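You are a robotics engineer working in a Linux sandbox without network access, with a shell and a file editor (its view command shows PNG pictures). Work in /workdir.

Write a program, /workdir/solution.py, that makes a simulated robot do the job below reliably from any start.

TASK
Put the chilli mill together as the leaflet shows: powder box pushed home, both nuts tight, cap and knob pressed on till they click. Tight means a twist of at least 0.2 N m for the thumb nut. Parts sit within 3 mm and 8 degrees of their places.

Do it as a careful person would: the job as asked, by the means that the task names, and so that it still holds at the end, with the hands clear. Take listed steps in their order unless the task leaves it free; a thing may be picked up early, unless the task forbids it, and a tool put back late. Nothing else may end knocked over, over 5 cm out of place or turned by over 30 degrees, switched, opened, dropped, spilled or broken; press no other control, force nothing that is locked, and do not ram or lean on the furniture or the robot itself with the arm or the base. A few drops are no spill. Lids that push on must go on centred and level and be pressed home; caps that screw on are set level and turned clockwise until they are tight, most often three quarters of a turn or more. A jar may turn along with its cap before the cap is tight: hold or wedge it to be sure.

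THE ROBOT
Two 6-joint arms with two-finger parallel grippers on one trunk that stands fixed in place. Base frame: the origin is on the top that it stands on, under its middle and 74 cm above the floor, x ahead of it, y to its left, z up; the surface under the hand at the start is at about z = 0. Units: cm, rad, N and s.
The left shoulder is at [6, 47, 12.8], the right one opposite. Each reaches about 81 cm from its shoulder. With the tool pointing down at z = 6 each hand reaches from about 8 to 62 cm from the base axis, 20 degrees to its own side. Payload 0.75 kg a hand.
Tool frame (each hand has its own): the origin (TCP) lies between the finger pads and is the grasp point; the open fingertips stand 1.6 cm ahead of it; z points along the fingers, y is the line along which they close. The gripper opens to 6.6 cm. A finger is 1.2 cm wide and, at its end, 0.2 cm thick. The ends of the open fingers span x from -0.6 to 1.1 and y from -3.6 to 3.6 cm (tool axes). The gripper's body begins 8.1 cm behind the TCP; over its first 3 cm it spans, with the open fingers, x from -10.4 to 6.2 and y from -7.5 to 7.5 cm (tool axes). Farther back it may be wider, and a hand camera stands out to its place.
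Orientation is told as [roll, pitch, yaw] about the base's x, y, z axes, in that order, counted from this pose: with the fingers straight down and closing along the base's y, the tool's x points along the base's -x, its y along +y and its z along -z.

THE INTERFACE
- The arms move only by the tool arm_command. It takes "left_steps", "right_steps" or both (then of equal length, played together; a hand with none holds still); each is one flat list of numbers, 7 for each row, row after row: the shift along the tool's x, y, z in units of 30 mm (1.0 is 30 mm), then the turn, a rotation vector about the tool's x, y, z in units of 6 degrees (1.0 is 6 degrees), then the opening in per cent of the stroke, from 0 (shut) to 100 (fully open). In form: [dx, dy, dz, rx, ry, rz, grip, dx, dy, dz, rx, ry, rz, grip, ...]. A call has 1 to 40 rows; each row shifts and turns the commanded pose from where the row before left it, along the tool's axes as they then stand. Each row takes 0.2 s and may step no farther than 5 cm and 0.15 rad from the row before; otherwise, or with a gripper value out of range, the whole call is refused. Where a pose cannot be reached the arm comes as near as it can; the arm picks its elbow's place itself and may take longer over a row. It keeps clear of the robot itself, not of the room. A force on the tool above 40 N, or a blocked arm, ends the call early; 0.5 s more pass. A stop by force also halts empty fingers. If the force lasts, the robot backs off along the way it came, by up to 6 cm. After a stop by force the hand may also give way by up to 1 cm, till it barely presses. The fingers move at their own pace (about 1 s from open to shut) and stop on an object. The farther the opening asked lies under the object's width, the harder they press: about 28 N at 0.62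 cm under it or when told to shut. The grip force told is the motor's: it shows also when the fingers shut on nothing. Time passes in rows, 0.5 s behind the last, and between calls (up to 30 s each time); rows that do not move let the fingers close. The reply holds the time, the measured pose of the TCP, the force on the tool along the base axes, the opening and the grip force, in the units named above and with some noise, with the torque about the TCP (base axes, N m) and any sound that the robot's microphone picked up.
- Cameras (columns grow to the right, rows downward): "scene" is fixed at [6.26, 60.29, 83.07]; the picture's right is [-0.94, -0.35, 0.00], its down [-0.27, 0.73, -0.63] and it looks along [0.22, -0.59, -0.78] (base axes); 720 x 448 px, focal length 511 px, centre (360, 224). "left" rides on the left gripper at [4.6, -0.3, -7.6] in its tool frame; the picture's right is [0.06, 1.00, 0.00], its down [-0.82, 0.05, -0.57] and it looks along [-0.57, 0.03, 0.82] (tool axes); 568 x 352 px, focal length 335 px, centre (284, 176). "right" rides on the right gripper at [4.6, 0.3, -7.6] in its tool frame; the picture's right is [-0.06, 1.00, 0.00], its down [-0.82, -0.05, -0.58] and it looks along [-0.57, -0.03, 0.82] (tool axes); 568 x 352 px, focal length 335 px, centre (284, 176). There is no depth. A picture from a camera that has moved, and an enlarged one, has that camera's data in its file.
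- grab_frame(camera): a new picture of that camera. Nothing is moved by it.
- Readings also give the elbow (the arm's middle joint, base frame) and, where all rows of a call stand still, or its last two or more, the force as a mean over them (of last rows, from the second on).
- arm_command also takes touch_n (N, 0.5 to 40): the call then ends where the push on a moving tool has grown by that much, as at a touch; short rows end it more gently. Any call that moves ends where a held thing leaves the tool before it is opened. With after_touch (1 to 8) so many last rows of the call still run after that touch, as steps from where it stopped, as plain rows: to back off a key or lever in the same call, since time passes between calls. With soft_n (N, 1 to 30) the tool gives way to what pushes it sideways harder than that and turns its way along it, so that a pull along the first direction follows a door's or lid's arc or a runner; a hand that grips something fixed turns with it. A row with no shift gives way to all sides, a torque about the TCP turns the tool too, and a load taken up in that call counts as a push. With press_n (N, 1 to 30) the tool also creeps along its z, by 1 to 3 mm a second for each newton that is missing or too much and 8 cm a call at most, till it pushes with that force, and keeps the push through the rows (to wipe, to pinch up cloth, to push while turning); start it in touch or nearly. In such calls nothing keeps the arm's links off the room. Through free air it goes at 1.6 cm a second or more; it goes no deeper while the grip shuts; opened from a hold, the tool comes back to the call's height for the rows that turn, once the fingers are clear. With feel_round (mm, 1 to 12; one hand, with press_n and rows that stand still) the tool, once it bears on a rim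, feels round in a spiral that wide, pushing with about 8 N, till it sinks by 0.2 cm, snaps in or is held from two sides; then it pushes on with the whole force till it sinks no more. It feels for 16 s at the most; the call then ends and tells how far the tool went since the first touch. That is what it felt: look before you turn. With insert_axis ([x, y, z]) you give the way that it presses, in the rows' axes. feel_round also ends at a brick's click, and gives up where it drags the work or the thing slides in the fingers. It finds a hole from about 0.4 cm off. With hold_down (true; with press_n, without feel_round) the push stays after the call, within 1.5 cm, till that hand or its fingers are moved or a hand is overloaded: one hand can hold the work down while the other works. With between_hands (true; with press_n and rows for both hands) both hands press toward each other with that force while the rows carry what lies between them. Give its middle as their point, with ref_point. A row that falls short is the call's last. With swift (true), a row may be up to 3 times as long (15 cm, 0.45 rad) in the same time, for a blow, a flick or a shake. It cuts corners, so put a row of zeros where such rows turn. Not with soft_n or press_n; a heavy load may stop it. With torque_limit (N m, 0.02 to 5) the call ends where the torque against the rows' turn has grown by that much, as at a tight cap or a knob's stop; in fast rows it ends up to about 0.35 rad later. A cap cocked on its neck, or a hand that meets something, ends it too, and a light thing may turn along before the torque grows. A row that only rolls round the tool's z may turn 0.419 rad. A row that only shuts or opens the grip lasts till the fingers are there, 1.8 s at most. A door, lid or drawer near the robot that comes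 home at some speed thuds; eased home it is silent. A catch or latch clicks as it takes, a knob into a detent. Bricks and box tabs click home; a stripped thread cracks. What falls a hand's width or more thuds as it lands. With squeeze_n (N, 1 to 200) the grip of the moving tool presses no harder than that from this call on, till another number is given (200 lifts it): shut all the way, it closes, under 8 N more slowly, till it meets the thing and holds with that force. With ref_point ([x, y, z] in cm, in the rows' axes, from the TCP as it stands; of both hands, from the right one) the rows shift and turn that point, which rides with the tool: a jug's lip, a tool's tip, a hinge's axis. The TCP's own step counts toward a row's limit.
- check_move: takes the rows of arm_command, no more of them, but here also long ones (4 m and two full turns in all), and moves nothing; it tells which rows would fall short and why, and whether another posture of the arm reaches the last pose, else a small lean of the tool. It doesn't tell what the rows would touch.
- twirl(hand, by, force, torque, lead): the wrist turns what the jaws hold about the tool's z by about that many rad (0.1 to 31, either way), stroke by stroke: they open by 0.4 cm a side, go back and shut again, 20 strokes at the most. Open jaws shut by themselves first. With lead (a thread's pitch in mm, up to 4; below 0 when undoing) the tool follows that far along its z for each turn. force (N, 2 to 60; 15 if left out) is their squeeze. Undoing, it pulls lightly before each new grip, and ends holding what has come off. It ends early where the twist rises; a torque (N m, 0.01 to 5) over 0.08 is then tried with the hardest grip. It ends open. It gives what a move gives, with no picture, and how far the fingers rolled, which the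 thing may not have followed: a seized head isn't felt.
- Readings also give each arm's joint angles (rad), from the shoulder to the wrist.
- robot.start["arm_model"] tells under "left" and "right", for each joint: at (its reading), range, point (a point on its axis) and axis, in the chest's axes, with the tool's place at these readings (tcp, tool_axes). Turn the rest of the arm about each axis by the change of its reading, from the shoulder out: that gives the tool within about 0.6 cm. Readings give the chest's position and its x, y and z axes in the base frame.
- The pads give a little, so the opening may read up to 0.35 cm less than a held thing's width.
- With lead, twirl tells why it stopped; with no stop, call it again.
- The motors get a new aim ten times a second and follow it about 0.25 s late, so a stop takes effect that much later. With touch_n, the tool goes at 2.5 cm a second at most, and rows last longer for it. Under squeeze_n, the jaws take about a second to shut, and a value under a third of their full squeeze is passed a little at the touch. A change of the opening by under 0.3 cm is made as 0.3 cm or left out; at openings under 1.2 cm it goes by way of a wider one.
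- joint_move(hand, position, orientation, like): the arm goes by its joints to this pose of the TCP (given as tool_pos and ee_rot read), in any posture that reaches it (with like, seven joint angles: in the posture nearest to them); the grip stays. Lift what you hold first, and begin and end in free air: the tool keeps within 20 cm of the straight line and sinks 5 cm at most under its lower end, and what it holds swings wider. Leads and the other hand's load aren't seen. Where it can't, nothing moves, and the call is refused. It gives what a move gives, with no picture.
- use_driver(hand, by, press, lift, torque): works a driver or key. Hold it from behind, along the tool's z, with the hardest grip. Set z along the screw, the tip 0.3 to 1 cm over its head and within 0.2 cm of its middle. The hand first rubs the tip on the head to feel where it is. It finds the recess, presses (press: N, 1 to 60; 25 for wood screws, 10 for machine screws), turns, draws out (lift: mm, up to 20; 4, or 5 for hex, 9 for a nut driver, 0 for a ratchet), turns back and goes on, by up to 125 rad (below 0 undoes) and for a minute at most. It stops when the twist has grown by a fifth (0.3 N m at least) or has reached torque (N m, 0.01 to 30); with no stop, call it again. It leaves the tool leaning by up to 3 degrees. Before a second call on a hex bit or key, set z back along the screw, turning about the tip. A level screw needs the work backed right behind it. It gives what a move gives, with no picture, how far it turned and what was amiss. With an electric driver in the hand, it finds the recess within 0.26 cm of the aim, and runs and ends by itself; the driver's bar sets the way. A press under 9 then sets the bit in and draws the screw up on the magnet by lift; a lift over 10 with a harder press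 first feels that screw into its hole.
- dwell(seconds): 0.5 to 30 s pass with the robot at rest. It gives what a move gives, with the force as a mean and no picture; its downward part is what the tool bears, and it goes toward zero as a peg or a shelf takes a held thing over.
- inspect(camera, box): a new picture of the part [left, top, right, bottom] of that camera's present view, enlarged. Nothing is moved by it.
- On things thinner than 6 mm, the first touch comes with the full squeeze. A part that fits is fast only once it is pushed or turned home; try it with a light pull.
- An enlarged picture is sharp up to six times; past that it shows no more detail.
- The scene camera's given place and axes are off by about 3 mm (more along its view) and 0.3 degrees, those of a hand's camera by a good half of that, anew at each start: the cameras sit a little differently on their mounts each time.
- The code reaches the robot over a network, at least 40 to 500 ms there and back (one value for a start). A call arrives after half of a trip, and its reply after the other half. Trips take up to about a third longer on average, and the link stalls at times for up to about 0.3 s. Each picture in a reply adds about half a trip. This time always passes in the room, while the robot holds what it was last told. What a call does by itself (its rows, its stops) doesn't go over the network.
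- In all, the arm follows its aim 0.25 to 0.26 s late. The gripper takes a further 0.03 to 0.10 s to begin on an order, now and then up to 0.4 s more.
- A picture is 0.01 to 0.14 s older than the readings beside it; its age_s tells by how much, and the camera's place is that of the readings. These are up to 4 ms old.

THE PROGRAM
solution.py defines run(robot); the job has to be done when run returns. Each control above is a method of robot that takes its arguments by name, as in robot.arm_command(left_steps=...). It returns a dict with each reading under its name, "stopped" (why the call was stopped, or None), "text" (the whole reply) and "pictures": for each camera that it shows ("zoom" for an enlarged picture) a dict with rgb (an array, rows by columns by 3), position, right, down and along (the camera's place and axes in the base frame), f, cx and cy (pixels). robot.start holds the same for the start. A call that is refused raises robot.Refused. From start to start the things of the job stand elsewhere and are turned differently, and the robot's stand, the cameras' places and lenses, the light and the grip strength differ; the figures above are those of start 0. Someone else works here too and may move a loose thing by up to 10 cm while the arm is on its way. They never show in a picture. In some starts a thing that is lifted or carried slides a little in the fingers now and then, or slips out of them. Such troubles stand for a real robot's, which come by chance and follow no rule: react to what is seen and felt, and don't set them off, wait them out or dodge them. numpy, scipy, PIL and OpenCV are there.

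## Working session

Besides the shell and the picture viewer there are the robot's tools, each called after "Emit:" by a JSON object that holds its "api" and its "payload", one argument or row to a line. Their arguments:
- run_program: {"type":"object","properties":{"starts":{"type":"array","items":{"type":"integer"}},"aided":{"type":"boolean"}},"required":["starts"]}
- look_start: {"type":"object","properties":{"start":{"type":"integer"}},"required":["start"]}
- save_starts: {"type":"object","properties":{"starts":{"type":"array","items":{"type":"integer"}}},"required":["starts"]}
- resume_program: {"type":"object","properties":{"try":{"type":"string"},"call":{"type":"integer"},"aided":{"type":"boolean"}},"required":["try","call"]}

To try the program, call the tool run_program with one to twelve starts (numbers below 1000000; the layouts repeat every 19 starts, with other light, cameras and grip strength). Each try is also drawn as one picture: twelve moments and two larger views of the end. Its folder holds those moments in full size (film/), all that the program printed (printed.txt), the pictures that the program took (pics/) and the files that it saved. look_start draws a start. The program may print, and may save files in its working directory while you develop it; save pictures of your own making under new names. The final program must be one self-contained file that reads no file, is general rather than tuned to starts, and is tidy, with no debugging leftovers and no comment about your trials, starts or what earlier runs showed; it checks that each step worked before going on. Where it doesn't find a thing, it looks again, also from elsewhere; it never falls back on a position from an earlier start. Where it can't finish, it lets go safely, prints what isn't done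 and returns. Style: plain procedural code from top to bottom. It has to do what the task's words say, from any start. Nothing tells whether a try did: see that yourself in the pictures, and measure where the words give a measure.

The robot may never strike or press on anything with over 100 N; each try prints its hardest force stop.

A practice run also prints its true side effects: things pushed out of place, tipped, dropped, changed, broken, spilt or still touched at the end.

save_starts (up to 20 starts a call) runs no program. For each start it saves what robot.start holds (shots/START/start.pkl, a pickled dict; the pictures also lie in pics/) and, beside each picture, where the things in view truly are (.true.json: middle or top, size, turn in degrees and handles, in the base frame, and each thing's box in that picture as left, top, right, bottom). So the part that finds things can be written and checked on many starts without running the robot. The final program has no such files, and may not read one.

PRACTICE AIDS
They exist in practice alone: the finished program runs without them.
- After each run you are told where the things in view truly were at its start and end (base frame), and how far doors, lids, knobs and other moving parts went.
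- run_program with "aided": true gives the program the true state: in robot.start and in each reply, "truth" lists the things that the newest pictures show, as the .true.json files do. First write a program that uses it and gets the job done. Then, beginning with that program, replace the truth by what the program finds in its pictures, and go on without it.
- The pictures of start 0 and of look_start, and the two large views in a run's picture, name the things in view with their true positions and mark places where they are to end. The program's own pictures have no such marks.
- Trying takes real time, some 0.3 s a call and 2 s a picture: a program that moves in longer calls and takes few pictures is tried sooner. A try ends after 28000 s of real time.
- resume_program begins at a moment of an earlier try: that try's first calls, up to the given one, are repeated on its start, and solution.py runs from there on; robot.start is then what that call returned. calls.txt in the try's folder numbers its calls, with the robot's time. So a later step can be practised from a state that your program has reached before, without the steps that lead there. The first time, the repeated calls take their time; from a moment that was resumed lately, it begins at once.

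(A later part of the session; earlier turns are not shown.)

```bash
cd /workdir; cat src/30_vision.py src/40_arms.py
```

```text
# ---------------------------------------------------------------- fitting shapes to pictures

def make_view(picture, camera):
    """A picture prepared for fitting; `camera` is its true pose as far as it is known."""
    rgb = cv2.GaussianBlur(picture["rgb"].astype(np.float32), (0, 0), 0.8)
    log = np.log(rgb + 14.0)
    red, green, blue = log[..., 0], log[..., 1], log[..., 2]
    tones = np.dstack([(red + green + blue) / 3, 1.3 * (red - green), green - blue])
    grain = np.median(np.abs(tones[2:] - tones[:-2]).reshape(-1, 3), axis=0)
    return {"rgb": picture["rgb"], "tones": tones, "camera": camera, "f": picture["f"],
            "centre": np.array([picture["cx"], picture["cy"]]),
            "scale": (0.012 + 2.0 * grain).astype(np.float32),
            "covered": np.zeros(rgb.shape[:2], np.uint8), "maps": {}}


def project(view, points):
    seen = carry(inverse(view["camera"]), points)
    return view["centre"] + view["f"] * seen[..., :2] / np.maximum(seen[..., 2:], 0.5)


def rays(view, pixels):
    flat = (np.asarray(pixels, float) - view["centre"]) / view["f"]
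    return unit(np.concatenate([flat, np.ones(flat.shape[:-1] + (1,))], -1) @ view["camera"][:3, :3].T)


def on_level(view, pixels, height):
    eye, ray = view["camera"][:3, 3], rays(view, pixels)
    return eye + ray * (height - eye[2]) / np.minimum(ray[..., 2:], -0.02)


def sample(image, pixels):
    at = (pixels - 0.5).astype(np.float32)
    return cv2.remap(image, at[..., 0], at[..., 1], cv2.INTER_LINEAR, borderMode=cv2.BORDER_REPLICATE)


def in_sight(view, pixels, margin=3):
    height, width = view["covered"].shape
    inside = np.all((pixels > margin) & (pixels < [width - margin, height - margin]), axis=-1)
    at = np.clip(pixels, 0, [width - 1, height - 1]).astype(int)
    return inside & (view["covered"][at[..., 1], at[..., 0]] == 0)


def first_hit(solids, eye, ways):
    """For each ray from `eye`: how far it gets, and the index of the solid that stops it."""
    far = np.full(len(ways), np.inf)
    which = np.full(len(ways), -1)
    with np.errstate(all="ignore"):
        for index, solid in enumerate(solids):
            if "corners" in solid:
                a, b = (solid["corners"][0] - eye) / ways, (solid["corners"][1] - eye) / ways
                enter, leave = np.minimum(a, b).max(1), np.maximum(a, b).min(1)
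                reach = np.where((leave > enter) & (enter > 0), enter, np.inf)
            elif len(solid["profile"]) > 1:
                start = eye - solid["at"]
                (r0, z0), (r1, z1) = solid["profile"][:-1].T[:, :, None], solid["profile"][1:].T[:, :, None]
                t = (z0 - start[2]) / ways[:, 2]
                radius = np.hypot(start[0] + t * ways[:, 0], start[1] + t * ways[:, 1])
                flat = (z0 == z1) & (t > 0) & (radius > np.minimum(r0, r1)) & (radius < np.maximum(r0, r1))
                reach = np.where(flat, t, np.inf).min(0)
                slope = (r1 - r0) / (z1 - z0)
                here, growth = r0 + slope * (start[2] - z0), slope * ways[:, 2]
                a = ways[:, 0] ** 2 + ways[:, 1] ** 2 - growth ** 2
                b = ways[:, :2] @ start[:2] - here * growth
                root = np.sqrt(b * b - a * (start[:2] @ start[:2] - here ** 2))
                for t in ((-b - root) / a, (-b + root) / a):
                    z = start[2] + t * ways[:, 2]
                    wall = (t > 0) & (z > np.minimum(z0, z1)) & (z < np.maximum(z0, z1))
                    reach = np.minimum(reach, np.where(wall, t, np.inf).min(0))
            else:
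                continue
            which = np.where(reach < far, index, which)
            far = np.minimum(far, reach)
    return far, which


def edges_of(solid, eye, step):
    """Points on a solid's sharp edges and on its outline as seen from `eye`, with their tangents."""
    points, tangents = [np.zeros((0, 3))], [np.zeros((0, 3))]

    def line(a, b):
        count = max(1, int(round(np.linalg.norm(b - a) / step)))
        points.append(a + (np.arange(count)[:, None] + 0.5) / count * (b - a))
        tangents.append(np.tile(unit(b - a), (count, 1)))

    if "corners" in solid:
        corners = solid["corners"]
        for axis in range(3):
            for u, v in ((0, 0), (0, 1), (1, 0), (1, 1)):
                pick = np.roll([0, u, v], axis)
                a = corners[pick, [0, 1, 2]]
                b = a.copy()
                b[axis] = corners[1, axis]
                if solid["foot"] or axis == 2 or pick[2] == 1:
                    line(a, b)
    else:
        for radius, z in solid["profile"][solid["rims"]]:
            angles = np.linspace(0, 2 * np.pi, max(12, int(2 * np.pi * radius / step)), endpoint=False)
            out = np.stack([np.cos(angles), np.sin(angles), 0 * angles], 1)
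            points.append(solid["at"] + radius * out + z * UP)
            tangents.append(np.cross(UP, out))
        start = eye - solid["at"]
        distance, bearing = np.hypot(start[0], start[1]) + 1e-9, np.arctan2(start[1], start[0])
        curve = solid.get("curve", solid["profile"])
        low, high = curve[:-1], curve[1:]
        rise = np.maximum(high[:, 1] - low[:, 1], 1e-9)
        cosine = (low[:, 0] + (high[:, 0] - low[:, 0]) / rise * (start[2] - low[:, 1])) / distance
        shown = (rise > 1e-6) & (np.abs(cosine) < 1)
        for side in (-1, 1):
            angles = bearing + side * np.arccos(cosine[shown])
            out = np.stack([np.cos(angles), np.sin(angles), 0 * angles], 1)
            ends = [solid["at"] + end[shown, :1] * out + end[shown, 1:] * UP for end in (low, high)]
            if "curve" in solid:
                way = np.cumsum(np.linalg.norm(np.diff(ends[0], axis=0, prepend=ends[0][:1]), axis=1))
                spaced = np.unique(way // step, return_index=True)[1]
                points.append(ends[0][spaced])
                tangents.append(unit(np.cross(np.cross(np.cross(UP, out), ends[1] - ends[0]), ends[0] - eye))[spaced])
            else:
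                for a, b in zip(*ends):
                    line(a, b)
    return np.vstack(points), np.vstack(tangents)


def visible_edges(view, shape, pose, others=(), gap=6.0, framed=True):
    """The shape's edge points that the view should show, some `gap` pixels apart."""
    eye = view["camera"][:3, 3]
    near = carry(inverse(pose), eye)
    points, tangents, weights = [], [], []
    for solid in shape:
        if solid["weight"] > 0:
            p, t = edges_of(solid, near, gap * np.linalg.norm(near - solid["middle"]) / view["f"])
            points.append(p)
            tangents.append(t)
            weights.append(np.full(len(p), solid["weight"]))
    points, tangents, weights = carry(pose, np.vstack(points)), np.vstack(tangents) @ pose[:3, :3].T, np.concatenate(weights)
    pixels = project(view, points)
    along = project(view, points + 0.01 * tangents) - pixels
    distance = np.linalg.norm(points - eye, axis=1)
    weights = weights * np.clip(np.linalg.norm(along, axis=1) * distance / (0.01 * view["f"]), 0, 1)
    keep = (in_sight(view, pixels) | (not framed)) & ((points - eye) @ view["camera"][:3, 2] > 2.0)
    points, pixels, distance, weights = points[keep], pixels[keep], distance[keep], weights[keep]
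    normals = unit(along[keep])[:, ::-1] * [1, -1]
    sides = [rays(view, pixels + side * normals) for side in (-1.2, 1.2)]
    far, which = zip(*[first_hit(shape, near, way @ pose[:3, :3]) for way in sides])
    keep = np.maximum(*far) > distance - 0.15 - 5 * distance / view["f"]
    for other, place in others:
        for way in sides:
            keep &= first_hit(other, carry(inverse(place), eye), way @ place[:3, :3])[0] > distance - 0.3
    tints = np.array([solid["tint"] for solid in shape] + [STEEL], float)
    contrast = tints[which[1]] - tints[which[0]]
    weights = weights * np.where((which[0] == which[1]) & np.isclose(far[0], far[1], atol=0.5), 0.6, 1.0)
    return {"points": points[keep], "pixels": pixels[keep], "normals": normals[keep],
            "weights": weights[keep], "contrast": contrast[keep]}


def pixel_motion(view, points, origin):
    """How each point's pixel moves with a twist about `origin`."""
    axes = view["camera"][:3, :3]
    seen = (points - view["camera"][:3, 3]) @ axes
    by_shift = (axes.T[None, :2] - (seen[:, :2] / seen[:, 2:])[:, :, None] * axes[:, 2]) * (view["f"] / seen[:, 2])[:, None, None]
    return np.concatenate([by_shift, np.cross((points - origin)[:, None], by_shift)], 2)


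def edge_maps(view, blur):
    """Edge strength for eight directions, and each tone's slope, both widened by `blur` pixels."""
    if blur not in view["maps"]:
        shrink = max(1, blur // 2)
        tones = view["tones"] / view["scale"]
        tones = cv2.resize(tones, None, fx=1 / min(shrink, 2), fy=1 / min(shrink, 2), interpolation=cv2.INTER_AREA)
        gx, gy = cv2.Sobel(tones, -1, 1, 0, scale=0.25), cv2.Sobel(tones, -1, 0, 1, scale=0.25)
        xx, xy, yy = (gx * gx).sum(2), (gx * gy).sum(2), (gy * gy).sum(2)
        free = cv2.resize(view["covered"], xx.shape[::-1], interpolation=cv2.INTER_NEAREST) == 0
        size = (view["covered"].shape[1] // shrink, view["covered"].shape[0] // shrink)
        strength = []
        for angle in np.arange(8) * np.pi / 8:
            c, s = float(np.cos(angle)), float(np.sin(angle))
            power = np.maximum((c * c - 3 * s * s) * xx + 8 * c * s * xy + (s * s - 3 * c * c) * yy, 0)
            layer = cv2.resize(free * power / (power + 6), size, interpolation=cv2.INTER_AREA)
            layer = cv2.GaussianBlur(layer, (0, 0), 0.6 * blur / shrink)
            strength.append((layer - cv2.GaussianBlur(layer, (0, 0), 2.5 * blur / shrink + 2)) * (0.8 + 0.4 * blur))
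        soft = cv2.GaussianBlur(cv2.resize(view["tones"], size, interpolation=cv2.INTER_AREA), (0, 0), 0.7 * blur / shrink)
        slopes = [cv2.Sobel(soft, -1, dx, 1 - dx, scale=0.3 * blur / shrink) for dx in (1, 0)]
        view["maps"][blur] = (np.array(strength), slopes, shrink)
    return view["maps"][blur]


def match(view, edges, pixels, blur):
    """How well the edges fit the picture if they lie at `pixels` (one row per trial)."""
    strength, slopes, shrink = edge_maps(view, blur)
    column = np.clip((pixels[..., 0] / shrink).astype(int), 0, strength.shape[2] - 1)
    row = np.clip((pixels[..., 1] / shrink).astype(int), 0, strength.shape[1] - 1)
    normals = edges["normals"]
    direction = np.round(np.arctan2(normals[:, 1], normals[:, 0]) * 8 / np.pi).astype(int) % 8
    score = np.minimum(strength[direction, row, column], 1.0)
    for tone in range(3):
        told = np.flatnonzero(edges["contrast"][:, tone])
        at = row[:, told], column[:, told], tone
        step = slopes[0][at] * normals[told, 0] + slopes[1][at] * normals[told, 1]
        score[:, told] += np.clip(step / edges["contrast"][told, tone], -0.5, 1.0)
    return np.where(in_sight(view, pixels), score, 0.15) @ edges["weights"] / (edges["weights"].sum() + 1e-9)


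def search(view, shape, pose, doubt, others=()):
    """The best pose within the doubt, by drawing ever narrower clouds of trials."""
    random = np.random.default_rng(0)
    guess, cloud, precision = pose, doubt, np.linalg.inv(doubt)
    for stage in range(9):
        if stage % 3 == 0:
            edges = visible_edges(view, shape, pose, others, gap=9.0)
            if len(edges["points"]) < 8:
                break
            edges = {key: value[::len(edges["points"]) // 220 + 1] for key, value in edges.items()}
        motion = pixel_motion(view, edges["points"], pose[:3, 3])
        sway = np.sqrt(np.einsum("nij,jk,nik->", motion, cloud, motion) / len(motion))
        if sway < 1.2:
            break
        twists = random.normal(size=(2500 if stage == 0 else 700, 6)) @ np.linalg.cholesky(cloud).T * 1.2
        arms = edges["points"] - pose[:3, 3]
        moved = pose[:3, 3] + twists[:, None, :3] + arms @ turn(twists[:, 3:]).transpose(0, 2, 1)
        away = twists + twist_between(guess, pose)
        score = match(view, edges, project(view, moved), 8 if sway > 22 else 4 if sway > 7 else 2)
        score = score - 0.006 * np.einsum("ni,ij,nj->n", away, precision, away)
        best = twists[np.argsort(-score)[:20]]
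        share = np.linspace(2, 0.2, 20)[:, None] / 22
        mean = (share * best).sum(0)
        cloud = 0.9 * (best - mean).T @ (share * (best - mean)) + 0.08 * cloud
        moved = twisted(pose, mean)
        edges["points"] = carry(moved @ inverse(pose), edges["points"])
        pose = moved
    return pose


def snap(view, edges, reach):
    """For each edge point: how far along its normal the picture's edge lies, and how clear it is."""
    offsets = np.arange(-reach - 1.5, reach + 1.6, 0.5)
    normals = edges["normals"]
    lines = edges["pixels"][:, None] + offsets[:, None] * normals[:, None]
    across = normals[:, None, ::-1] * [1, -1]
    profile = sum(sample(view["tones"], lines + side * across) for side in (-2.0, 0.0, 2.0)) / 3
    step = (profile[:, 4:] - profile[:, :-4]) / view["scale"]
    size = np.linalg.norm(step, axis=2)
    offsets = offsets[2:-2]
    agrees = np.einsum("nkt,nt->nk", step, unit(edges["contrast"])) / (size + 1e-6)
    clear = size ** 2 / (size ** 2 + 5.0) * np.where(agrees < -0.3, 0.3, 1.0)
    peak = (size[:, 1:-1] >= size[:, 2:]) & (size[:, 1:-1] > size[:, :-2])
    merit = peak * (clear * (1 + 0.1 * np.log1p(size)) * np.exp(-0.8 * (offsets / reach) ** 2))[:, 1:-1]
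    each, best = np.arange(len(size)), merit.argmax(1) + 1
    a, b, c = size[each, best - 1], size[each, best], size[each, best + 1]
    return offsets[best] + 0.25 * (a - c) / np.minimum(a - 2 * b + c, -1e-6), clear[each, best] * (merit.max(1) > 0)


def fit(views, shape, guess, doubt, others=(), wide=True):
    """Fit a shape's pose to the edges in the views; tells the pose, its doubt and the share of edges found."""
    pose = search(views[0], shape, guess, doubt, others) if wide else guess
    precision = np.linalg.inv(doubt)
    for reach in (5, 4, 3, 2, 2):
        rows, misses, clear, weights = [], [], [], []
        for view in views:
            edges = visible_edges(view, shape, pose, others)
            if len(edges["points"]):
                miss, seen = snap(view, edges, reach)
                rows.append(np.einsum("ni,nij->nj", edges["normals"], pixel_motion(view, edges["points"], pose[:3, 3])))
                misses.append(miss)
                clear.append(seen)
                weights.append(edges["weights"])
        if sum(len(miss) for miss in misses) < 8:
            return {"pose": guess, "doubt": doubt, "share": 0.0, "count": 0}
        rows, misses, clear, weights = np.vstack(rows), np.concatenate(misses), np.concatenate(clear), np.concatenate(weights)
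        twist = np.zeros(6)
        for _ in range(4):
            trust = weights * clear / (1 + ((misses - rows @ twist) / (0.3 * reach)) ** 2) ** 2
            normal = rows.T @ (trust[:, None] * rows) + precision
            twist = np.linalg.solve(normal, rows.T @ (trust * misses) - precision @ twist_between(guess, pose))
        pose = twisted(pose, twist)
    found = weights * clear * (np.abs(misses - rows @ twist) < 1.0)
    return {"pose": pose, "doubt": np.linalg.inv(normal), "share": found.sum() / weights.sum(), "count": found.sum()}


def painted(view, paint):
    """The pixels whose tones, counted from the tray's, lie within the paint's bounds."""
    tones = view["tones"] - view["white"]
    return np.all((tones > paint[0]) & (tones < paint[1]), axis=2) & (view["covered"] == 0)


def scan(view, shape, paint, stance, yaws, allowed, count):
    """The likeliest poses of a shape, turned from its stance by one of the yaws, wherever it is allowed."""
    outline = carry(stance, np.vstack([edges_of(solid, 30 * np.ones(3), 0.5)[0] for solid in shape]))
    middle, size = (outline.min(0) + outline.max(0)) / 2, np.ptp(outline[:, :2], axis=0).min()
    across = size * view["f"] / (view["camera"][2, 3] - middle[2])
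    blur = 8 if across > 75 else 4 if across > 26 else 2
    height, width = view["covered"].shape
    pixels = np.mgrid[4:width:blur, 4:height:blur].reshape(2, -1).T
    share = cv2.blur(painted(view, paint).astype(np.float32), (int(across) + 1,) * 2)[pixels[:, 1], pixels[:, 0]]
    spots = on_level(view, pixels, middle[2])
    keep = allowed(spots) & (share > 0.3 * paint[2])
    spots, cells = spots[keep], (pixels[keep] // 120) @ [1, 10]
    trials = []
    for cell in np.unique(cells):
        here = spots[cells == cell]
        centre = np.median(here, axis=0)
        for yaw in yaws:
            pose = frame(centre, yaw=yaw) @ frame(-middle) @ stance
            edges = visible_edges(view, shape, pose, gap=blur + 2.0, framed=False)
            edges = {key: value[::len(edges["points"]) // 90 + 1] for key, value in edges.items()}
            score = match(view, edges, project(view, edges["points"] + (here - centre)[:, None]), blur)
            trials += [(score[at], here[at], yaw, shifted(pose, here[at] - centre)) for at in np.argsort(-score)[:30]]
    best = []
    for trial in sorted(trials, key=lambda trial: -trial[0]):
        if len(best) < count and all(np.linalg.norm(trial[1] - kept[1]) > size / 2 or abs(wrap(trial[2] - kept[2])) > 0.6
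                                     for kept in best):
            best.append(trial)
    return [trial[3] for trial in best]


def paint_share(view, shape, paint, pose):
    """How much of the shape's face in the view has its paint, as a share of what it should."""
    outline = visible_edges(view, shape, pose, framed=False)["pixels"]
    if not len(outline):
        return 0.0
    pixels = np.stack(np.meshgrid(*np.linspace(outline.min(0), outline.max(0), 32).T), -1).reshape(-1, 2)
    pixels = pixels[in_sight(view, pixels)]
    inside = first_hit(shape, carry(inverse(pose), view["camera"][:3, 3]), rays(view, pixels) @ pose[:3, :3])[1] >= 0
    column, row = pixels[inside].astype(int).T
    return min(1.0, painted(view, paint)[row, column].sum() / (paint[2] * inside.sum() + 1))


def likeness(view, shape, pose, others=()):
    edges = visible_edges(view, shape, pose, others, gap=3.0, framed=False)
    return match(view, edges, edges["pixels"][None], 2)[0] if len(edges["points"]) else 0.0


# ---------------------------------------------------------------- the arms

HANDS = ("left", "right")
JOINTS = [0, 1, 3, 4, 5, 6]
STROKE = 6.6                                # widest opening of the fingers
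WRIST, REACH = 20.0, 58.8                   # from the wrist to the TCP; from the shoulder to the wrist, kept off straight
FINGERS_DOWN = np.diag([-1.0, 1.0, -1.0])
FRICTION = np.array([2.0, 17.0, 6.0, 3.5, 5.0, 2.5]) / 1000     # how far each joint trails its aim, in rad
FINE = np.array([0.7, 0, 0, 0, 0, 0])                           # how much of that a small correction allows for

state = {}


class Trouble(Exception):
    """A step did not work."""


def other(hand):
    return "left" if hand == "right" else "right"


def set_up(robot):
    state.clear()
    state.update(robot=robot, reading=robot.start, fitted={}, things={}, arms={})
    chest = np.array(robot.start["chest position"])
    for hand in HANDS:
        model = robot.start["arm_model"][hand]
        points = np.array(model["point"])[JOINTS] + chest
        state["arms"][hand] = {
            "zero": np.array(model["at"])[JOINTS], "range": np.array(model["range"])[JOINTS], "points": points,
            "axes": unit(np.array(model["axis"])[JOINTS]), "shoulder": points[1],
            "tool": frame(np.array(model["tcp"]) + chest, square_up(np.array(model["tool_axes"]).T)),
            "lag": np.zeros(6), "opening": STROKE, "held": None,
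            "white": np.zeros(3)}
    take_reading(robot.start)
    start_calibration()


def take_reading(reply):
    state["reading"] = reply
    for hand, arm in state["arms"].items():
        axes = Rotation.from_euler("xyz", reply[hand + "_ee_rot"]).as_matrix() @ FINGERS_DOWN
        arm["joints"] = solve(hand, frame(reply[hand + "_tool_pos"], axes), np.array(reply[hand + "_joint angles"])[JOINTS])
        arm["width"] = reply[hand + "_width"]
    return reply


def forward(hand, joints):
    """The tool's pose at these joint angles, and the twist that each joint gives it."""
    arm = state["arms"][hand]
    pose, axes, points = np.eye(4), [], []
    for axis, point, spin in zip(arm["axes"], arm["points"], turn(arm["axes"] * (joints - arm["zero"])[:, None])):
        axes.append(pose[:3, :3] @ axis)
        points.append(carry(pose, point))
        pose = pose @ frame(point - spin @ point, spin)
    pose = pose @ arm["tool"]
    return pose, np.vstack([np.cross(axes, pose[:3, 3] - np.array(points)).T, np.transpose(axes)])


def solve(hand, goal, joints):
    """The joint angles near the given ones that bring the tool to the goal."""
    joints = np.array(joints, float)
    for _ in range(40):
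        pose, motion = forward(hand, joints)
        miss = twist_between(pose, goal)
        if np.abs(miss).max() < 1e-4:
            break
        step = np.linalg.solve(motion.T @ motion + 1e-5 * np.eye(6), motion.T @ miss)
        joints += step * min(1.0, 0.35 / np.abs(step).max())
    return joints


def bearing_from(hand, point):
    away = np.asarray(point)[:2] - state["arms"][hand]["shoulder"][:2]
    return np.arctan2(away[1], away[0])


def stretch(hand, pose):
    return np.linalg.norm(carry(pose, (0, 0, -WRIST)) - state["arms"][hand]["shoulder"])


def posture(hand, goal):
    """The elbow-up joint angles for a pose, or None where it is out of comfortable reach."""
    arm = state["arms"][hand]
    if not 17 < stretch(hand, goal) < REACH:
        return None
    seed = np.array([arm["axes"][0, 2] * bearing_from(hand, carry(goal, (0, 0, -WRIST))), 0.0, 1.6, 0.0, 1.4, 0.0])
    pose, motion = forward(hand, seed)
    seed[5] = turn_of(goal[:3, :3] @ pose[:3, :3].T) @ motion[3:, 5]
    joints = solve(hand, goal, seed)
    joints[5] = wrap(joints[5])
    inside = np.all((joints > arm["range"][:, 0] + 0.12) & (joints < arm["range"][:, 1] - 0.12))
    reached = np.abs(twist_between(forward(hand, joints)[0], goal)).max() < 0.01
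    return joints if inside and reached and abs(joints[3]) < 1.5 and joints[4] > 0.25 else None


def hand_pose(point, yaw, lean=0.0):
    """A tool pose whose camera looks toward `yaw`, with the fingers leaning that way from straight down."""
    return frame(point, turn(yaw * UP) @ turn([0, -lean, 0]) @ FINGERS_DOWN)


def tool(hand):
    """Where the tool truly is, as far as it is known."""
    return forward(hand, state["arms"][hand]["joints"] + joint_offsets(hand))[0]


def joints_for(hand, goal, near):
    """The joint readings at which the tool is truly at the goal."""
    offsets = joint_offsets(hand)
    return solve(hand, goal, near + offsets) - offsets


def play(hand, path, opening=None, rest=0, allow=1.0, **options):
    """Take the arm through a list of joint readings, aiming past each by what friction holds back."""
    arm = state["arms"][hand]
    arm["opening"] = arm["opening"] if opening is None else opening
    grip = float(np.clip(100 * arm["opening"] / STROKE, 0, 100))
    began, lag = arm["joints"], arm["lag"]
    here, last, rows = forward(hand, began + lag)[0], began, []
    for joints in path:
        moving = np.abs(joints - last) > 0.0008
        lag = lag + moving * allow * (np.sign(joints - last) * FRICTION - lag)
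        last = np.where(moving, joints, last)
        there = forward(hand, joints + lag)[0]
        shift, spin = np.split(twist_between(np.eye(4), inverse(here) @ there), 2)
        count = int(max(np.linalg.norm(shift) / 4.9, np.linalg.norm(spin) / 0.148)) + 1
        for index in range(count):
            part = turn(-spin * index / count) @ shift / count
            rows.append([*(part / 3), *(np.degrees(spin) / count / 6), grip])
        here = there
    rows += [[0, 0, 0, 0, 0, 0, grip]] * rest
    for first in range(0, len(rows), 40):
        steps = [float(value) for row in rows[first:first + 40] for value in row]
        reply = take_reading(state["robot"].arm_command(**{hand + "_steps": steps}, **options))
        if reply["stopped"]:
            break
    if reply["stopped"] or "press_n" in options or "soft_n" in options:
        arm["lag"] = np.zeros(6)
    else:
        trailing = np.clip(last + lag - arm["joints"], -FRICTION, FRICTION)
        arm["lag"] = np.where(np.abs(arm["joints"] - began) > 0.03, lag, trailing)
    return reply


def ease(length, step):
    """Shares of a way that starts and ends gently, with no step much over `step`."""
    count = int(length / step) + 1
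    if count < 3:
        return np.arange(1, count + 1) / count
    speeds = np.r_[0.4, 0.8, np.ones(count - 2), 0.7, 0.3]
    return np.cumsum(speeds) / speeds.sum()


def follow(hand, poses, **options):
    path = [state["arms"][hand]["joints"]]
    for pose in poses:
        path.append(joints_for(hand, pose, path[-1]))
    return play(hand, path[1:], **options)


def line(start, goal, step=2.5):
    twist = twist_between(start, goal)
    length = max(np.linalg.norm(twist[:3]), 28 * np.linalg.norm(twist[3:]))
    return [twisted(start, share * twist) for share in ease(length, step)]


def slide(hand, goal, step=2.5, **options):
    """Move the tool straight to the goal."""
    return follow(hand, line(tool(hand), goal, step), **options)


def creep(hand, goal, point=(0, 0, 0), way=-UP, gaps=(1.0, 0.6, 0.3, 0.0), within=0.05):
    """Close in on the goal along `way` in short steps, each of which takes out what a point of the tool lies aside."""
    for step in range(len(gaps) + 4):
        now = tool(hand)
        miss = carry(goal, point) - carry(now, point)
        aside, spin = miss - (miss @ way) * way, twist_between(now, goal)[3:]
        if step >= len(gaps) and np.linalg.norm(aside) < within and miss @ way < 0.12:
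            break
        ahead = max(miss @ way - gaps[min(step, len(gaps) - 1)], 0.0)
        spin = spin * np.clip(1 - 0.006 / (np.linalg.norm(spin) + 1e-9), 0, 1)
        axes = turn(spin) @ now[:3, :3]
        follow(hand, [frame(carry(now, point) + aside + ahead * way - axes @ point, axes)], allow=FINE)


def travel(hand, goal, level, opening=None, step=3.6):
    """Rise to `level`, swing round the shoulder to above the goal, and come down on it."""
    arm = state["arms"][hand]
    start, end = tool(hand), posture(hand, goal)
    if end is None:
        raise Trouble("the %s arm cannot reach where it has to go" % hand)
    begin = arm["joints"] + joint_offsets(hand)
    bearings = [bearing_from(hand, pose[:3, 3]) for pose in (start, goal)]
    radii = [np.linalg.norm((pose[:3, 3] - arm["shoulder"])[:2]) for pose in (start, goal)]
    heights = [max(level, pose[2, 3]) for pose in (start, goal)]
    way = np.hypot((bearings[1] - bearings[0]) * np.mean(radii), radii[1] - radii[0])
    spin = np.abs(end - begin)[3:].max() + abs(end[0] - begin[0])
    poses = []
    for share in np.linspace(0, 1, int(max(way / 2, spin / 0.08)) + 2):
        point = arm["shoulder"] + np.interp(share, [0, 1], radii) * heading(np.interp(share, [0, 1], bearings))
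        point[2] = np.interp(share, [0, 1], heights)
        poses.append(within_reach(hand, frame(point, forward(hand, begin + share * (end - begin))[0][:3, :3])))
    poses = [start] + poses + [goal]
    twists = [twist_between(a, b) for a, b in zip(poses, poses[1:])]
    marks = np.r_[0, np.cumsum([max(np.linalg.norm(t[:3]), 28 * np.linalg.norm(t[3:])) + 1e-6 for t in twists])]
    path = []
    for mark in ease(marks[-1], step) * marks[-1]:
        index = min(np.searchsorted(marks, mark), len(twists)) - 1
        path.append(twisted(poses[index], twists[index] * (mark - marks[index]) / (marks[index + 1] - marks[index])))
    reply = follow(hand, path, opening=opening)
    if reply["stopped"]:
        raise Trouble("the %s arm was stopped on its way: %s" % (hand, reply["stopped"]))


def set_fingers(hand, opening, **options):
    play(hand, [], opening=opening, rest=1, **options)
    return state["arms"][hand]["width"]


def within_reach(hand, pose):
    """The pose, drawn in toward the shoulder as far as it has to be."""
    while stretch(hand, pose) > REACH - 0.1:
        pose = shifted(pose, -0.3 * heading(bearing_from(hand, pose[:3, 3])))
    return pose


def relax(hand):
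    """Give way to whatever pushes on the tool."""
    play(hand, [], rest=5, soft_n=1)


def let_go(hand, opening, away):
    """Open the fingers without a jerk and draw the hand off."""
    relax(hand)
    set_fingers(hand, opening)
    state["arms"][hand]["held"] = None
    slide(hand, within_reach(hand, shifted(tool(hand), away)), step=2.0)
```

```bash
cd /workdir; cat src/00_head.py src/50_calib.py src/60_finding.py src/65_mill.py
```

```text
import cv2
import numpy as np
from scipy.interpolate import CubicSpline
from scipy.spatial.transform import Rotation

# ---------------------------------------------------------------- calibration

# The readings are off by an offset in each joint and in each hand camera's mount. A Kalman filter learns these,
# together with the mill's place (x, y, yaw), from every picture in which the mill is fitted.
SLOTS = {"left": 0, "right": 12, "mill": 24}


def start_calibration():
    arm = [0.02, 0.015, 0.015, 0.035, 0.035, 0.055] + [0.18] * 3 + [0.004] * 3
    state["mean"] = np.zeros(27)
    state["doubt"] = np.diag(np.array(arm * 2 + [10.0, 10.0, 1.0]) ** 2)


def joint_offsets(hand):
    return state["mean"][SLOTS[hand]:][:6]


def mill_place():
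    x, y, yaw = state["mean"][SLOTS["mill"]:]
    return frame((x, y, 0), yaw=yaw)


def set_mill_place(pose, shift, angle):
    span = slice(SLOTS["mill"], None)
    state["mean"][span] = pose[0, 3], pose[1, 3], yaw_of(pose)
    state["doubt"][span, :] = state["doubt"][:, span] = 0
    state["doubt"][span, span] = np.diag([shift, shift, angle]) ** 2


def camera_in_tool(view):
    return twisted(view["mount"], state["mean"][SLOTS[view["hand"]] + 6:][:6])


def aim_view(view):
    """Set the view's camera by the present calibration; tells how it moves with the calibration's numbers."""
    hand = view["hand"]
    pose, motion = forward(hand, view["joints"] + joint_offsets(hand))
    view.update(tool=pose, camera=pose @ camera_in_tool(view))
    rows = np.zeros((6, len(state["mean"])))
    rows[:, SLOTS[hand]:][:, :6] = lever(view["camera"][:3, 3] - pose[:3, 3]) @ motion
    rows[:, SLOTS[hand] + 6:][:, :6] = np.kron(np.eye(2), pose[:3, :3])
    return rows


def seeming_motion(view):
    """How the mill's seeming pose in the view depends on the calibration, and the doubt that is left beyond that."""
    reach = lever(mill_place()[:3, 3] - view["camera"][:3, 3])
    rows = -reach @ aim_view(view)
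    rows[:, SLOTS["mill"]:] = np.eye(6)[:, [0, 1, 5]]
    return rows, reach @ spread(0.08, 0.004) @ reach.T


def learn(view, found):
    """Fold one fitted pose of the mill into the calibration, and tell that pose anew."""
    in_camera = inverse(view["camera"]) @ found["pose"]
    before = state["mean"].copy()
    for _ in range(3):
        rows, noise = seeming_motion(view)
        miss = twist_between(mill_place(), view["camera"] @ in_camera) + rows @ (state["mean"] - before)
        gain = state["doubt"] @ rows.T @ np.linalg.inv(rows @ state["doubt"] @ rows.T + noise + 2 * found["doubt"])
        state["mean"] = before + gain @ miss
    state["doubt"] = state["doubt"] - gain @ rows @ state["doubt"]
    state["doubt"] = (state["doubt"] + state["doubt"].T) / 2
    aim_view(view)
    return view["camera"] @ in_camera


def look(hand, at=None, zoom=1.0):
    """A new view from a hand's camera, enlarged round the point `at` if asked."""
    if zoom > 1:
        whole = state["arms"][hand]["whole view"]
        whole["camera"] = tool(hand) @ camera_in_tool(whole)
        half = whole["centre"] / zoom
        middle = np.clip(project(whole, at), half, 2 * whole["centre"] - half)
        box = [float(value) for value in np.r_[middle - half, middle + half]]
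        return hand_view(hand, state["robot"].inspect(camera=hand, box=box)["pictures"]["zoom"])
    return hand_view(hand, state["robot"].grab_frame(camera=hand)["pictures"][hand])


def hand_view(hand, picture):
    """A hand camera's picture prepared for fitting, with the fingers blanked out."""
    arm = state["arms"][hand]
    told = frame(picture["position"], square_up(np.stack([picture[key] for key in ("right", "down", "along")], 1)))
    view = make_view(picture, told)
    if "whole view" not in arm:
        mount = inverse(forward(hand, arm["joints"])[0]) @ told
        arm["whole view"] = {"hand": hand, "mount": mount, "f": view["f"], "centre": view["centre"]}
    mount = arm["whole view"]["mount"]
    arm["joints"] = solve(hand, told @ inverse(mount), arm["joints"])
    view.update(hand=hand, mount=mount, joints=arm["joints"], white=arm["white"])
    aim_view(view)
    for side in (-1, 1):
        edge = side * (arm["width"] / 2 - 0.15)
        outline = [(1.15, edge, 1.55), (-0.25, edge, 1.5), (-1.6, edge, -4.8), (-1.6, edge + 12 * side, -4.8),
                   (-0.5, edge + 12 * side, 0.4)]
        cv2.fillPoly(view["covered"], [project(view, carry(view["tool"], outline)).round().astype(np.int32)], 1)
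    return view


# ---------------------------------------------------------------- finding things

SIDE = {"left": 1, "right": -1}
HIGH = 24.0                                 # at this height the empty fingers clear everything on the table

# How each thing is sought: the height of its foot, the yaws to try, and the least rating that counts as found.
SOUGHT = {
    "mill": (0.0, np.arange(18) * np.pi / 18, 1.1),
    "tray": (0.0, np.radians(np.arange(-12, 13, 4)), 1.3),
    "box": (TRAY_FLOOR, np.arange(24) * np.pi / 12, 1.0),
    "stand": (TRAY_FLOOR, np.arange(6) * np.pi / 12, 1.6),
    "ring": (TRAY_FLOOR, [0], 1.0),
    "hopper": (TRAY_FLOOR, [0], 1.0),
    "bar": (1.0, np.arange(18) * np.pi / 18, 1.35),
    "nut": (TRAY_FLOOR, [0], 1.4),
    "spacer": (TRAY_FLOOR, [0], 1.0),
    "crank": (0.9, np.arange(24) * np.pi / 12, 1.1),
    "cap": (TRAY_FLOOR, [0], 0.5),
    "knob": (TRAY_FLOOR, [0], 1.8),
}


def kind_of(name):
    return name.split()[-1]


def on_bench(points):
    """Where loose things may lie: within reach, and short of the leaflet with its pictures of them."""
    x, y = points[..., 0], np.abs(points[..., 1])
    return (x > 4) & (y < 60) & (x < np.where(y > 24, 60, 50))


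def clear_of_mill(points):
    return on_bench(points) & (np.abs(carry(inverse(mill_place()), points)[..., :2]) > (7.5, 6.5)).any(-1)


def park(hand):
    travel(hand, hand_pose((20, SIDE[hand] * 33, 27), 0.0), HIGH, opening=STROKE)


def lookout(hand, x, y):
    """Look down on the table round a point, from high up."""
    pose = hand_pose((x - 12, y, 30), 0.0)
    while posture(hand, pose) is None:
        shoulder = state["arms"][hand]["shoulder"]
        away = np.linalg.norm(pose[:2, 3] - shoulder[:2])
        pose = shifted(pose, np.sign(30 - away) * heading(bearing_from(hand, pose[:3, 3])))
        pose = hand_pose(pose[:3, 3], np.arctan2(y - pose[1, 3], x - pose[0, 3]))
    travel(hand, pose, HIGH, opening=STROKE)
    return look(hand)


def learn_white(view):
    """Take the camera's colour cast from the tray that fills most of this view."""
    pixels = np.argwhere(view["covered"][::4, ::4] == 0)[:, ::-1] * 4
    spots = on_level(view, pixels, TRAY_FLOOR)
    column, row = pixels[(spots[:, 0] < 45) & (np.abs(np.abs(spots[:, 1]) - 28) < 17)].T
    tones = view["tones"][row, column]
    view["white"] = np.median(tones[tones[:, 0] > np.percentile(tones[:, 0], 90) - 0.35], axis=0)
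    state["arms"][view["hand"]]["white"] = view["white"]


def rating(view, kind, found, others=()):
    shape = SHAPES[kind]
    return (likeness(view, shape, found["pose"], others) + found["share"]) * paint_share(view, shape, PAINTS[kind], found["pose"])


def pose_doubt(kind, shift, height, tilt=0.012):
    tilt = max(tilt, {"crank": 0.18, "bar": 0.03}.get(kind, 0.0))
    return spread((shift, shift, height), (tilt, tilt, 0.1 if len(SOUGHT[kind][1]) > 1 else 0.001))


def spot(view, kind, allowed=clear_of_mill, height=0.3, tilt=0.012):
    """The pose of the best thing of this kind in the view, or None."""
    level, yaws, best = SOUGHT[kind]
    pose = None
    for guess in scan(view, SHAPES[kind], PAINTS[kind], frame(level * UP), yaws, allowed, 4):
        found = fit([view], SHAPES[kind], guess, pose_doubt(kind, 0.4 + height / 2, height, tilt))
        if rating(view, kind, found) > best:
            best, pose = rating(view, kind, found), found["pose"]
    return pose


def hand_shape(width):
    steps = ((0.9, 0.8, -0.5, 1.5), (1.3, 2.2, -3.0, -0.5), (1.8, 4.0, -8.1, -3.0))
    return [block((-6.2, -7.5, -16), (6.2, 7.5, -8.1), BLACK)] + [
        block((-wide, side * width / 2, back), (wide + 0.2, side * (width / 2 + thick), front), BLACK)
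        for wide, thick, back, front in steps for side in (-1, 1)]


def in_the_way(hand, mill, but=None):
    """What may hide something from this hand's camera: the mill, the parts on it or held, and the other hand."""
    solids = [(hand_shape(state["arms"][other(hand)]["width"]), tool(other(hand)))]
    solids += [(SHAPES[kind_of(name)], mill @ seat) for name, seat in {"mill": np.eye(4), **state["fitted"]}.items() if name != but]
    for holder, arm in state["arms"].items():
        if arm["held"] and arm["held"]["name"] != but:
            solids.append((SHAPES[kind_of(arm["held"]["name"])], tool(holder) @ arm["held"]["pose"]))
    return solids


def sight_mill(view, learning=True):
    """The mill's pose as this view shows it, or None. It is sought farther off if it isn't where it was."""
    for moved in (False, True):
        if moved:
            pose = spot(view, "mill", on_bench, 1.0, 0.04)
            if pose is None:
                return None
            known = mill_place()
            pose = pose @ frame(yaw=np.pi * (abs(wrap(yaw_of(pose) - yaw_of(known))) > np.pi / 2))
            set_mill_place(pose, 1.0, 0.05)
        rows, noise = seeming_motion(view)
        others = in_the_way(view["hand"], mill_place(), "mill")
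        found = fit([view], SHAPES["mill"], mill_place(), rows @ state["doubt"] @ rows.T + 2 * noise, others)
        if found["share"] > 0.55 and found["count"] > 20:
            return learn(view, found) if learning else found["pose"]
    set_mill_place(known, 1.0, 0.05)
    return None


def view_mill(hand, yaw):
    """Look at the mill with the camera facing about that way; tells the view and the mill's pose in it."""
    centre = mill_place()[:3, 3]
    inward = -heading(bearing_from(hand, centre))
    for lean, back, nearer in [(lean, back, nearer) for nearer in range(0, 16, 3) for lean, back in ((0, 7), (0.25, 11), (0.45, 16))]:
        pose = hand_pose(centre + (24 - 6 * lean) * UP - back * heading(yaw) + nearer * inward, yaw, lean)
        if posture(hand, pose) is not None and pose[0, 3] > 9:
            travel(hand, pose, HIGH)
            view = look(hand)
            return view, sight_mill(view)
    return None, None


def label_shows(view, mill):
    """Whether the face at the mill's -y bears the light label; None if the view doesn't show that face."""
    across, up = np.meshgrid(np.linspace(-1, 1, 16), np.linspace(0, 1, 4))
    lightness = []
    for x, z, percentile in ((3.2 * across, 5.6 + up, 70), (4.2 * np.sign(across) + 1.8 * across, 3 + 3 * up, 50)):
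        points = carry(mill, np.dstack([x, 0 * x + FACE_Y, z]).reshape(-1, 3))
        pixels = project(view, points)
        seen = in_sight(view, pixels)
        if unit(points.mean(0) - view["camera"][:3, 3]) @ mill[:3, 1] < 0.3 or seen.mean() < 0.35:
            return None
        lightness.append(np.percentile(sample(view["tones"], pixels[None, seen])[0, :, 0], percentile))
    return bool(lightness[0] - lightness[1] > 0.47)


def study_mill(hand):
    """Find the mill, calibrate this hand on it from several sides, and tell its front from its back if they show."""
    for x, y in ((32, 3 * SIDE[hand]), (36, -6 * SIDE[hand]), (22, 0), (32, 12 * SIDE[hand]), (44, 0)):
        if sight_mill(lookout(hand, x, y)) is not None:
            break
    else:
        raise Trouble("the mill was not found")
    toward = bearing_from(hand, mill_place()[:3, 3]) + 0.5 * SIDE[hand]
    square = toward + np.clip(wrap(yaw_of(mill_place()) + np.pi / 2 - toward, np.pi), -1.0, 1.0)
    for yaw in (square, square + (0.9 if square < toward else -0.9)):
        view, mill = view_mill(hand, yaw)
        for half_turn in (0, np.pi) if mill is not None else ():
            label = label_shows(view, mill @ frame(yaw=half_turn))
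            if label is not None and "front known" not in state:
                state["mean"][-1] += half_turn + np.pi * (not label)
                state["front known"] = True


def study_tray(hand):
    """Find the hand's tray and keep a view that is centred on it."""
    for x, y in ((33, mill_place()[1, 3] + 29 * SIDE[hand]), (33, 22 * SIDE[hand]), (33, 36 * SIDE[hand])):
        view = lookout(hand, x, y)
        tray = spot(view, "tray", lambda points: SIDE[hand] * points[:, 1] > 8)
        if tray is not None:
            state["things"][hand + " tray"] = tray
            return
    raise Trouble("the %s tray was not found" % hand)


def survey():
    for hand in HANDS:
        hand_view(hand, state["robot"].start["pictures"][hand])
    set_mill_place(frame((32, 0, 0)), 0.1, 0.01)
    for hand in HANDS[::-1]:
        learn_white(lookout(hand, 32, 32 * SIDE[hand]))
    for hand in HANDS:
        study_mill(hand)
        study_tray(hand)
    if "front known" not in state:
        raise Trouble("the mill's front was not told from its back")


def watch(hand, point, yaw, distance, leans=(0.0, 0.2, 0.4, 0.6)):
    """Aim the hand's camera at a point from that far off, facing `yaw`, with the first lean that is within reach."""
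    for lean in leans:
        pose = hand_pose(point, yaw, lean) @ frame((0.47 * distance - 4.6, 0, 7.6 - 0.88 * distance))
        if posture(hand, pose) is not None:
            travel(hand, pose, HIGH, opening=STROKE)
            return True
    return False


def search_for(hand, name):
    """Look over the hand's side of the table for a part, first round its tray and then farther afield."""
    x, y = state["things"][hand + " tray"][:2, 3]
    for dx, dy in ((1, 0), (8, -9), (8, 9), (-9, -9), (-9, 9), (16, 0), (0, -20), (0, 20), (-16, 0)):
        view = lookout(hand, x + dx, np.clip(y + dy * SIDE[hand], -52, 52))
        pose = spot(view, kind_of(name))
        if pose is not None:
            return pose
    raise Trouble("the %s was not found" % name)


# ---------------------------------------------------------------- bringing the mill within reach of both hands

WORK_YAW = np.radians(170)                  # the front faces the left arm and the posts stand abreast of the right one


def room_for_mill(mill):
    """The least gap between the mill's foot and a tray."""
    along = np.linspace(-1, 1, 15)
    outline = np.vstack([np.c_[7.5 * along, 0 * along + 6.5 * side, 0 * along] for side in (-1, 1)])
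    return min((np.abs(carry(inverse(state["things"][hand + " tray"]) @ mill, outline)[:, :2]) - (14, 15.5)).max(1).min()
               for hand in HANDS)


def workplace():
    def cost(mill):
        left, right = (np.linalg.norm((mill[:3, 3] - state["arms"][hand]["shoulder"])[:2]) for hand in HANDS)
        return max(left, right + 1) + 0.4 * abs(mill[0, 3] - 19.5) + 5 * max(0, 1.2 - room_for_mill(mill))

    return min((frame((x, y, 0), yaw=WORK_YAW) for x in np.arange(18, 21.1, 0.5) for y in np.arange(-10, 10, 0.25)), key=cost)


def legs(mill, goal):
    """The mill's way to the goal in short legs. It turns midway between the trays, where it has room."""
    middle = np.mean([state["things"][hand + " tray"][1, 3] for hand in HANDS])
    poses = []
    while len(poses) < 30:
        spin = wrap(yaw_of(goal) - yaw_of(mill))
        shift = (goal[:3, 3] if abs(spin) < 0.35 else np.array([22.0, middle, 0])) - mill[:3, 3]
        if abs(spin) < 0.1 and np.all(np.abs(shift[:2]) < (1.0, 0.6)):
            break
        mill = frame(mill[:3, 3] + np.clip(shift, (-2.5, -1.5, 0), (2.5, 1.5, 0)), yaw=yaw_of(mill) + np.clip(spin, -0.28, 0.28))
        poses.append(mill)
    return poses


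def legs_within_reach(hand, grip, poses):
    """How many of the mill's poses the hand can follow in this grip, and the longest stretch among them."""
    last, longest = None, 0.0
    for count, mill in enumerate(poses):
        joints = posture(hand, mill @ grip)
        if joints is None or abs(joints[5]) > 2.6 or last is not None and abs(joints[5] - last[5]) > 1:
            return count, -longest
        last, longest = joints, max(longest, stretch(hand, mill @ grip))
    return len(poses), -longest


def take_mill(goal):
    """Pinch the top plate between its outer edge and its hole, with the hand that can take it farthest."""
    way = [mill_place()] + legs(mill_place(), goal)
    grips = [(hand, hand_pose((0, side * 3.95, 8.7), yaw) @ frame((-0.2, 0, 0)))
             for hand in HANDS for side in (-1, 1) for yaw in (0, np.pi)]
    hand, grip = max(grips, key=lambda choice: legs_within_reach(*choice, way))
    if legs_within_reach(hand, grip, way)[0] < 2:
        raise Trouble("the mill is out of reach")
    if np.linalg.norm(tool(other(hand))[:2, 3] - mill_place()[:2, 3]) < 24:
        park(other(hand))
    travel(hand, within_reach(hand, shifted(mill_place() @ grip, 10 * UP)), HIGH - 3, opening=STROKE)
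    mill = sight_mill(look(hand))
    if mill is None or np.linalg.norm(mill[:2, 3] - way[0][:2, 3]) > 1.5:
        return None
    slide(hand, shifted(mill @ grip, 3.5 * UP), opening=5.2)
    mill = sight_mill(look(hand))
    if mill is None:
        return None
    creep(hand, shifted(mill @ grip, 1.6 * UP), gaps=(0.8, 0.0), within=0.1)
    slide(hand, mill @ grip, step=0.5, allow=0, touch_n=8)
    if 3.2 < set_fingers(hand, 0, squeeze_n=200) < 5.0:
        return hand
    let_go(hand, 5.2, 10 * UP)
    return None


def drag_mill(hand, goal):
    """Lead the pinched mill leg by leg, looking after each, for as long as the hand can follow."""
    height = tool(hand)[2, 3]
    for _ in range(24):
        mill, start = mill_place(), tool(hand)
        way = legs(mill, goal)
        grip = inverse(mill) @ start
        if not way or legs_within_reach(hand, grip, [mill, way[0]])[0] < 2:
            return
        reply = follow(hand, line(start, shifted(way[0] @ grip, 0.3 * (height - start[2, 3]) * UP), 1.0), rest=1)
        set_mill_place(tool(hand) @ inverse(grip), 0.7, 0.07)
        mill = sight_mill(look(hand), learning=False)
        if mill is None:
            return
        set_mill_place(mill, 0.7, 0.07)
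        if reply["stopped"] or state["arms"][hand]["width"] < 3.0:
            return


def place_mill():
    goal = workplace()
    for _ in range(7):
        miss = twist_between(mill_place(), goal)
        if abs(miss[0]) < 1.6 and abs(miss[1]) < 1.0 and abs(miss[5]) < 0.14:
            return
        hand = take_mill(goal)
        if hand:
            drag_mill(hand, goal)
            let_go(hand, 5.2, 10 * UP)
            set_mill_place(mill_place(), 0.7, 0.07)
        if not hand or sight_mill(look(hand)) is None:
            hand = min(HANDS, key=lambda hand: np.linalg.norm(tool(hand)[:2, 3] - mill_place()[:2, 3]))
            study_mill(hand)
    raise Trouble("the mill could not be brought within reach of both hands")
```

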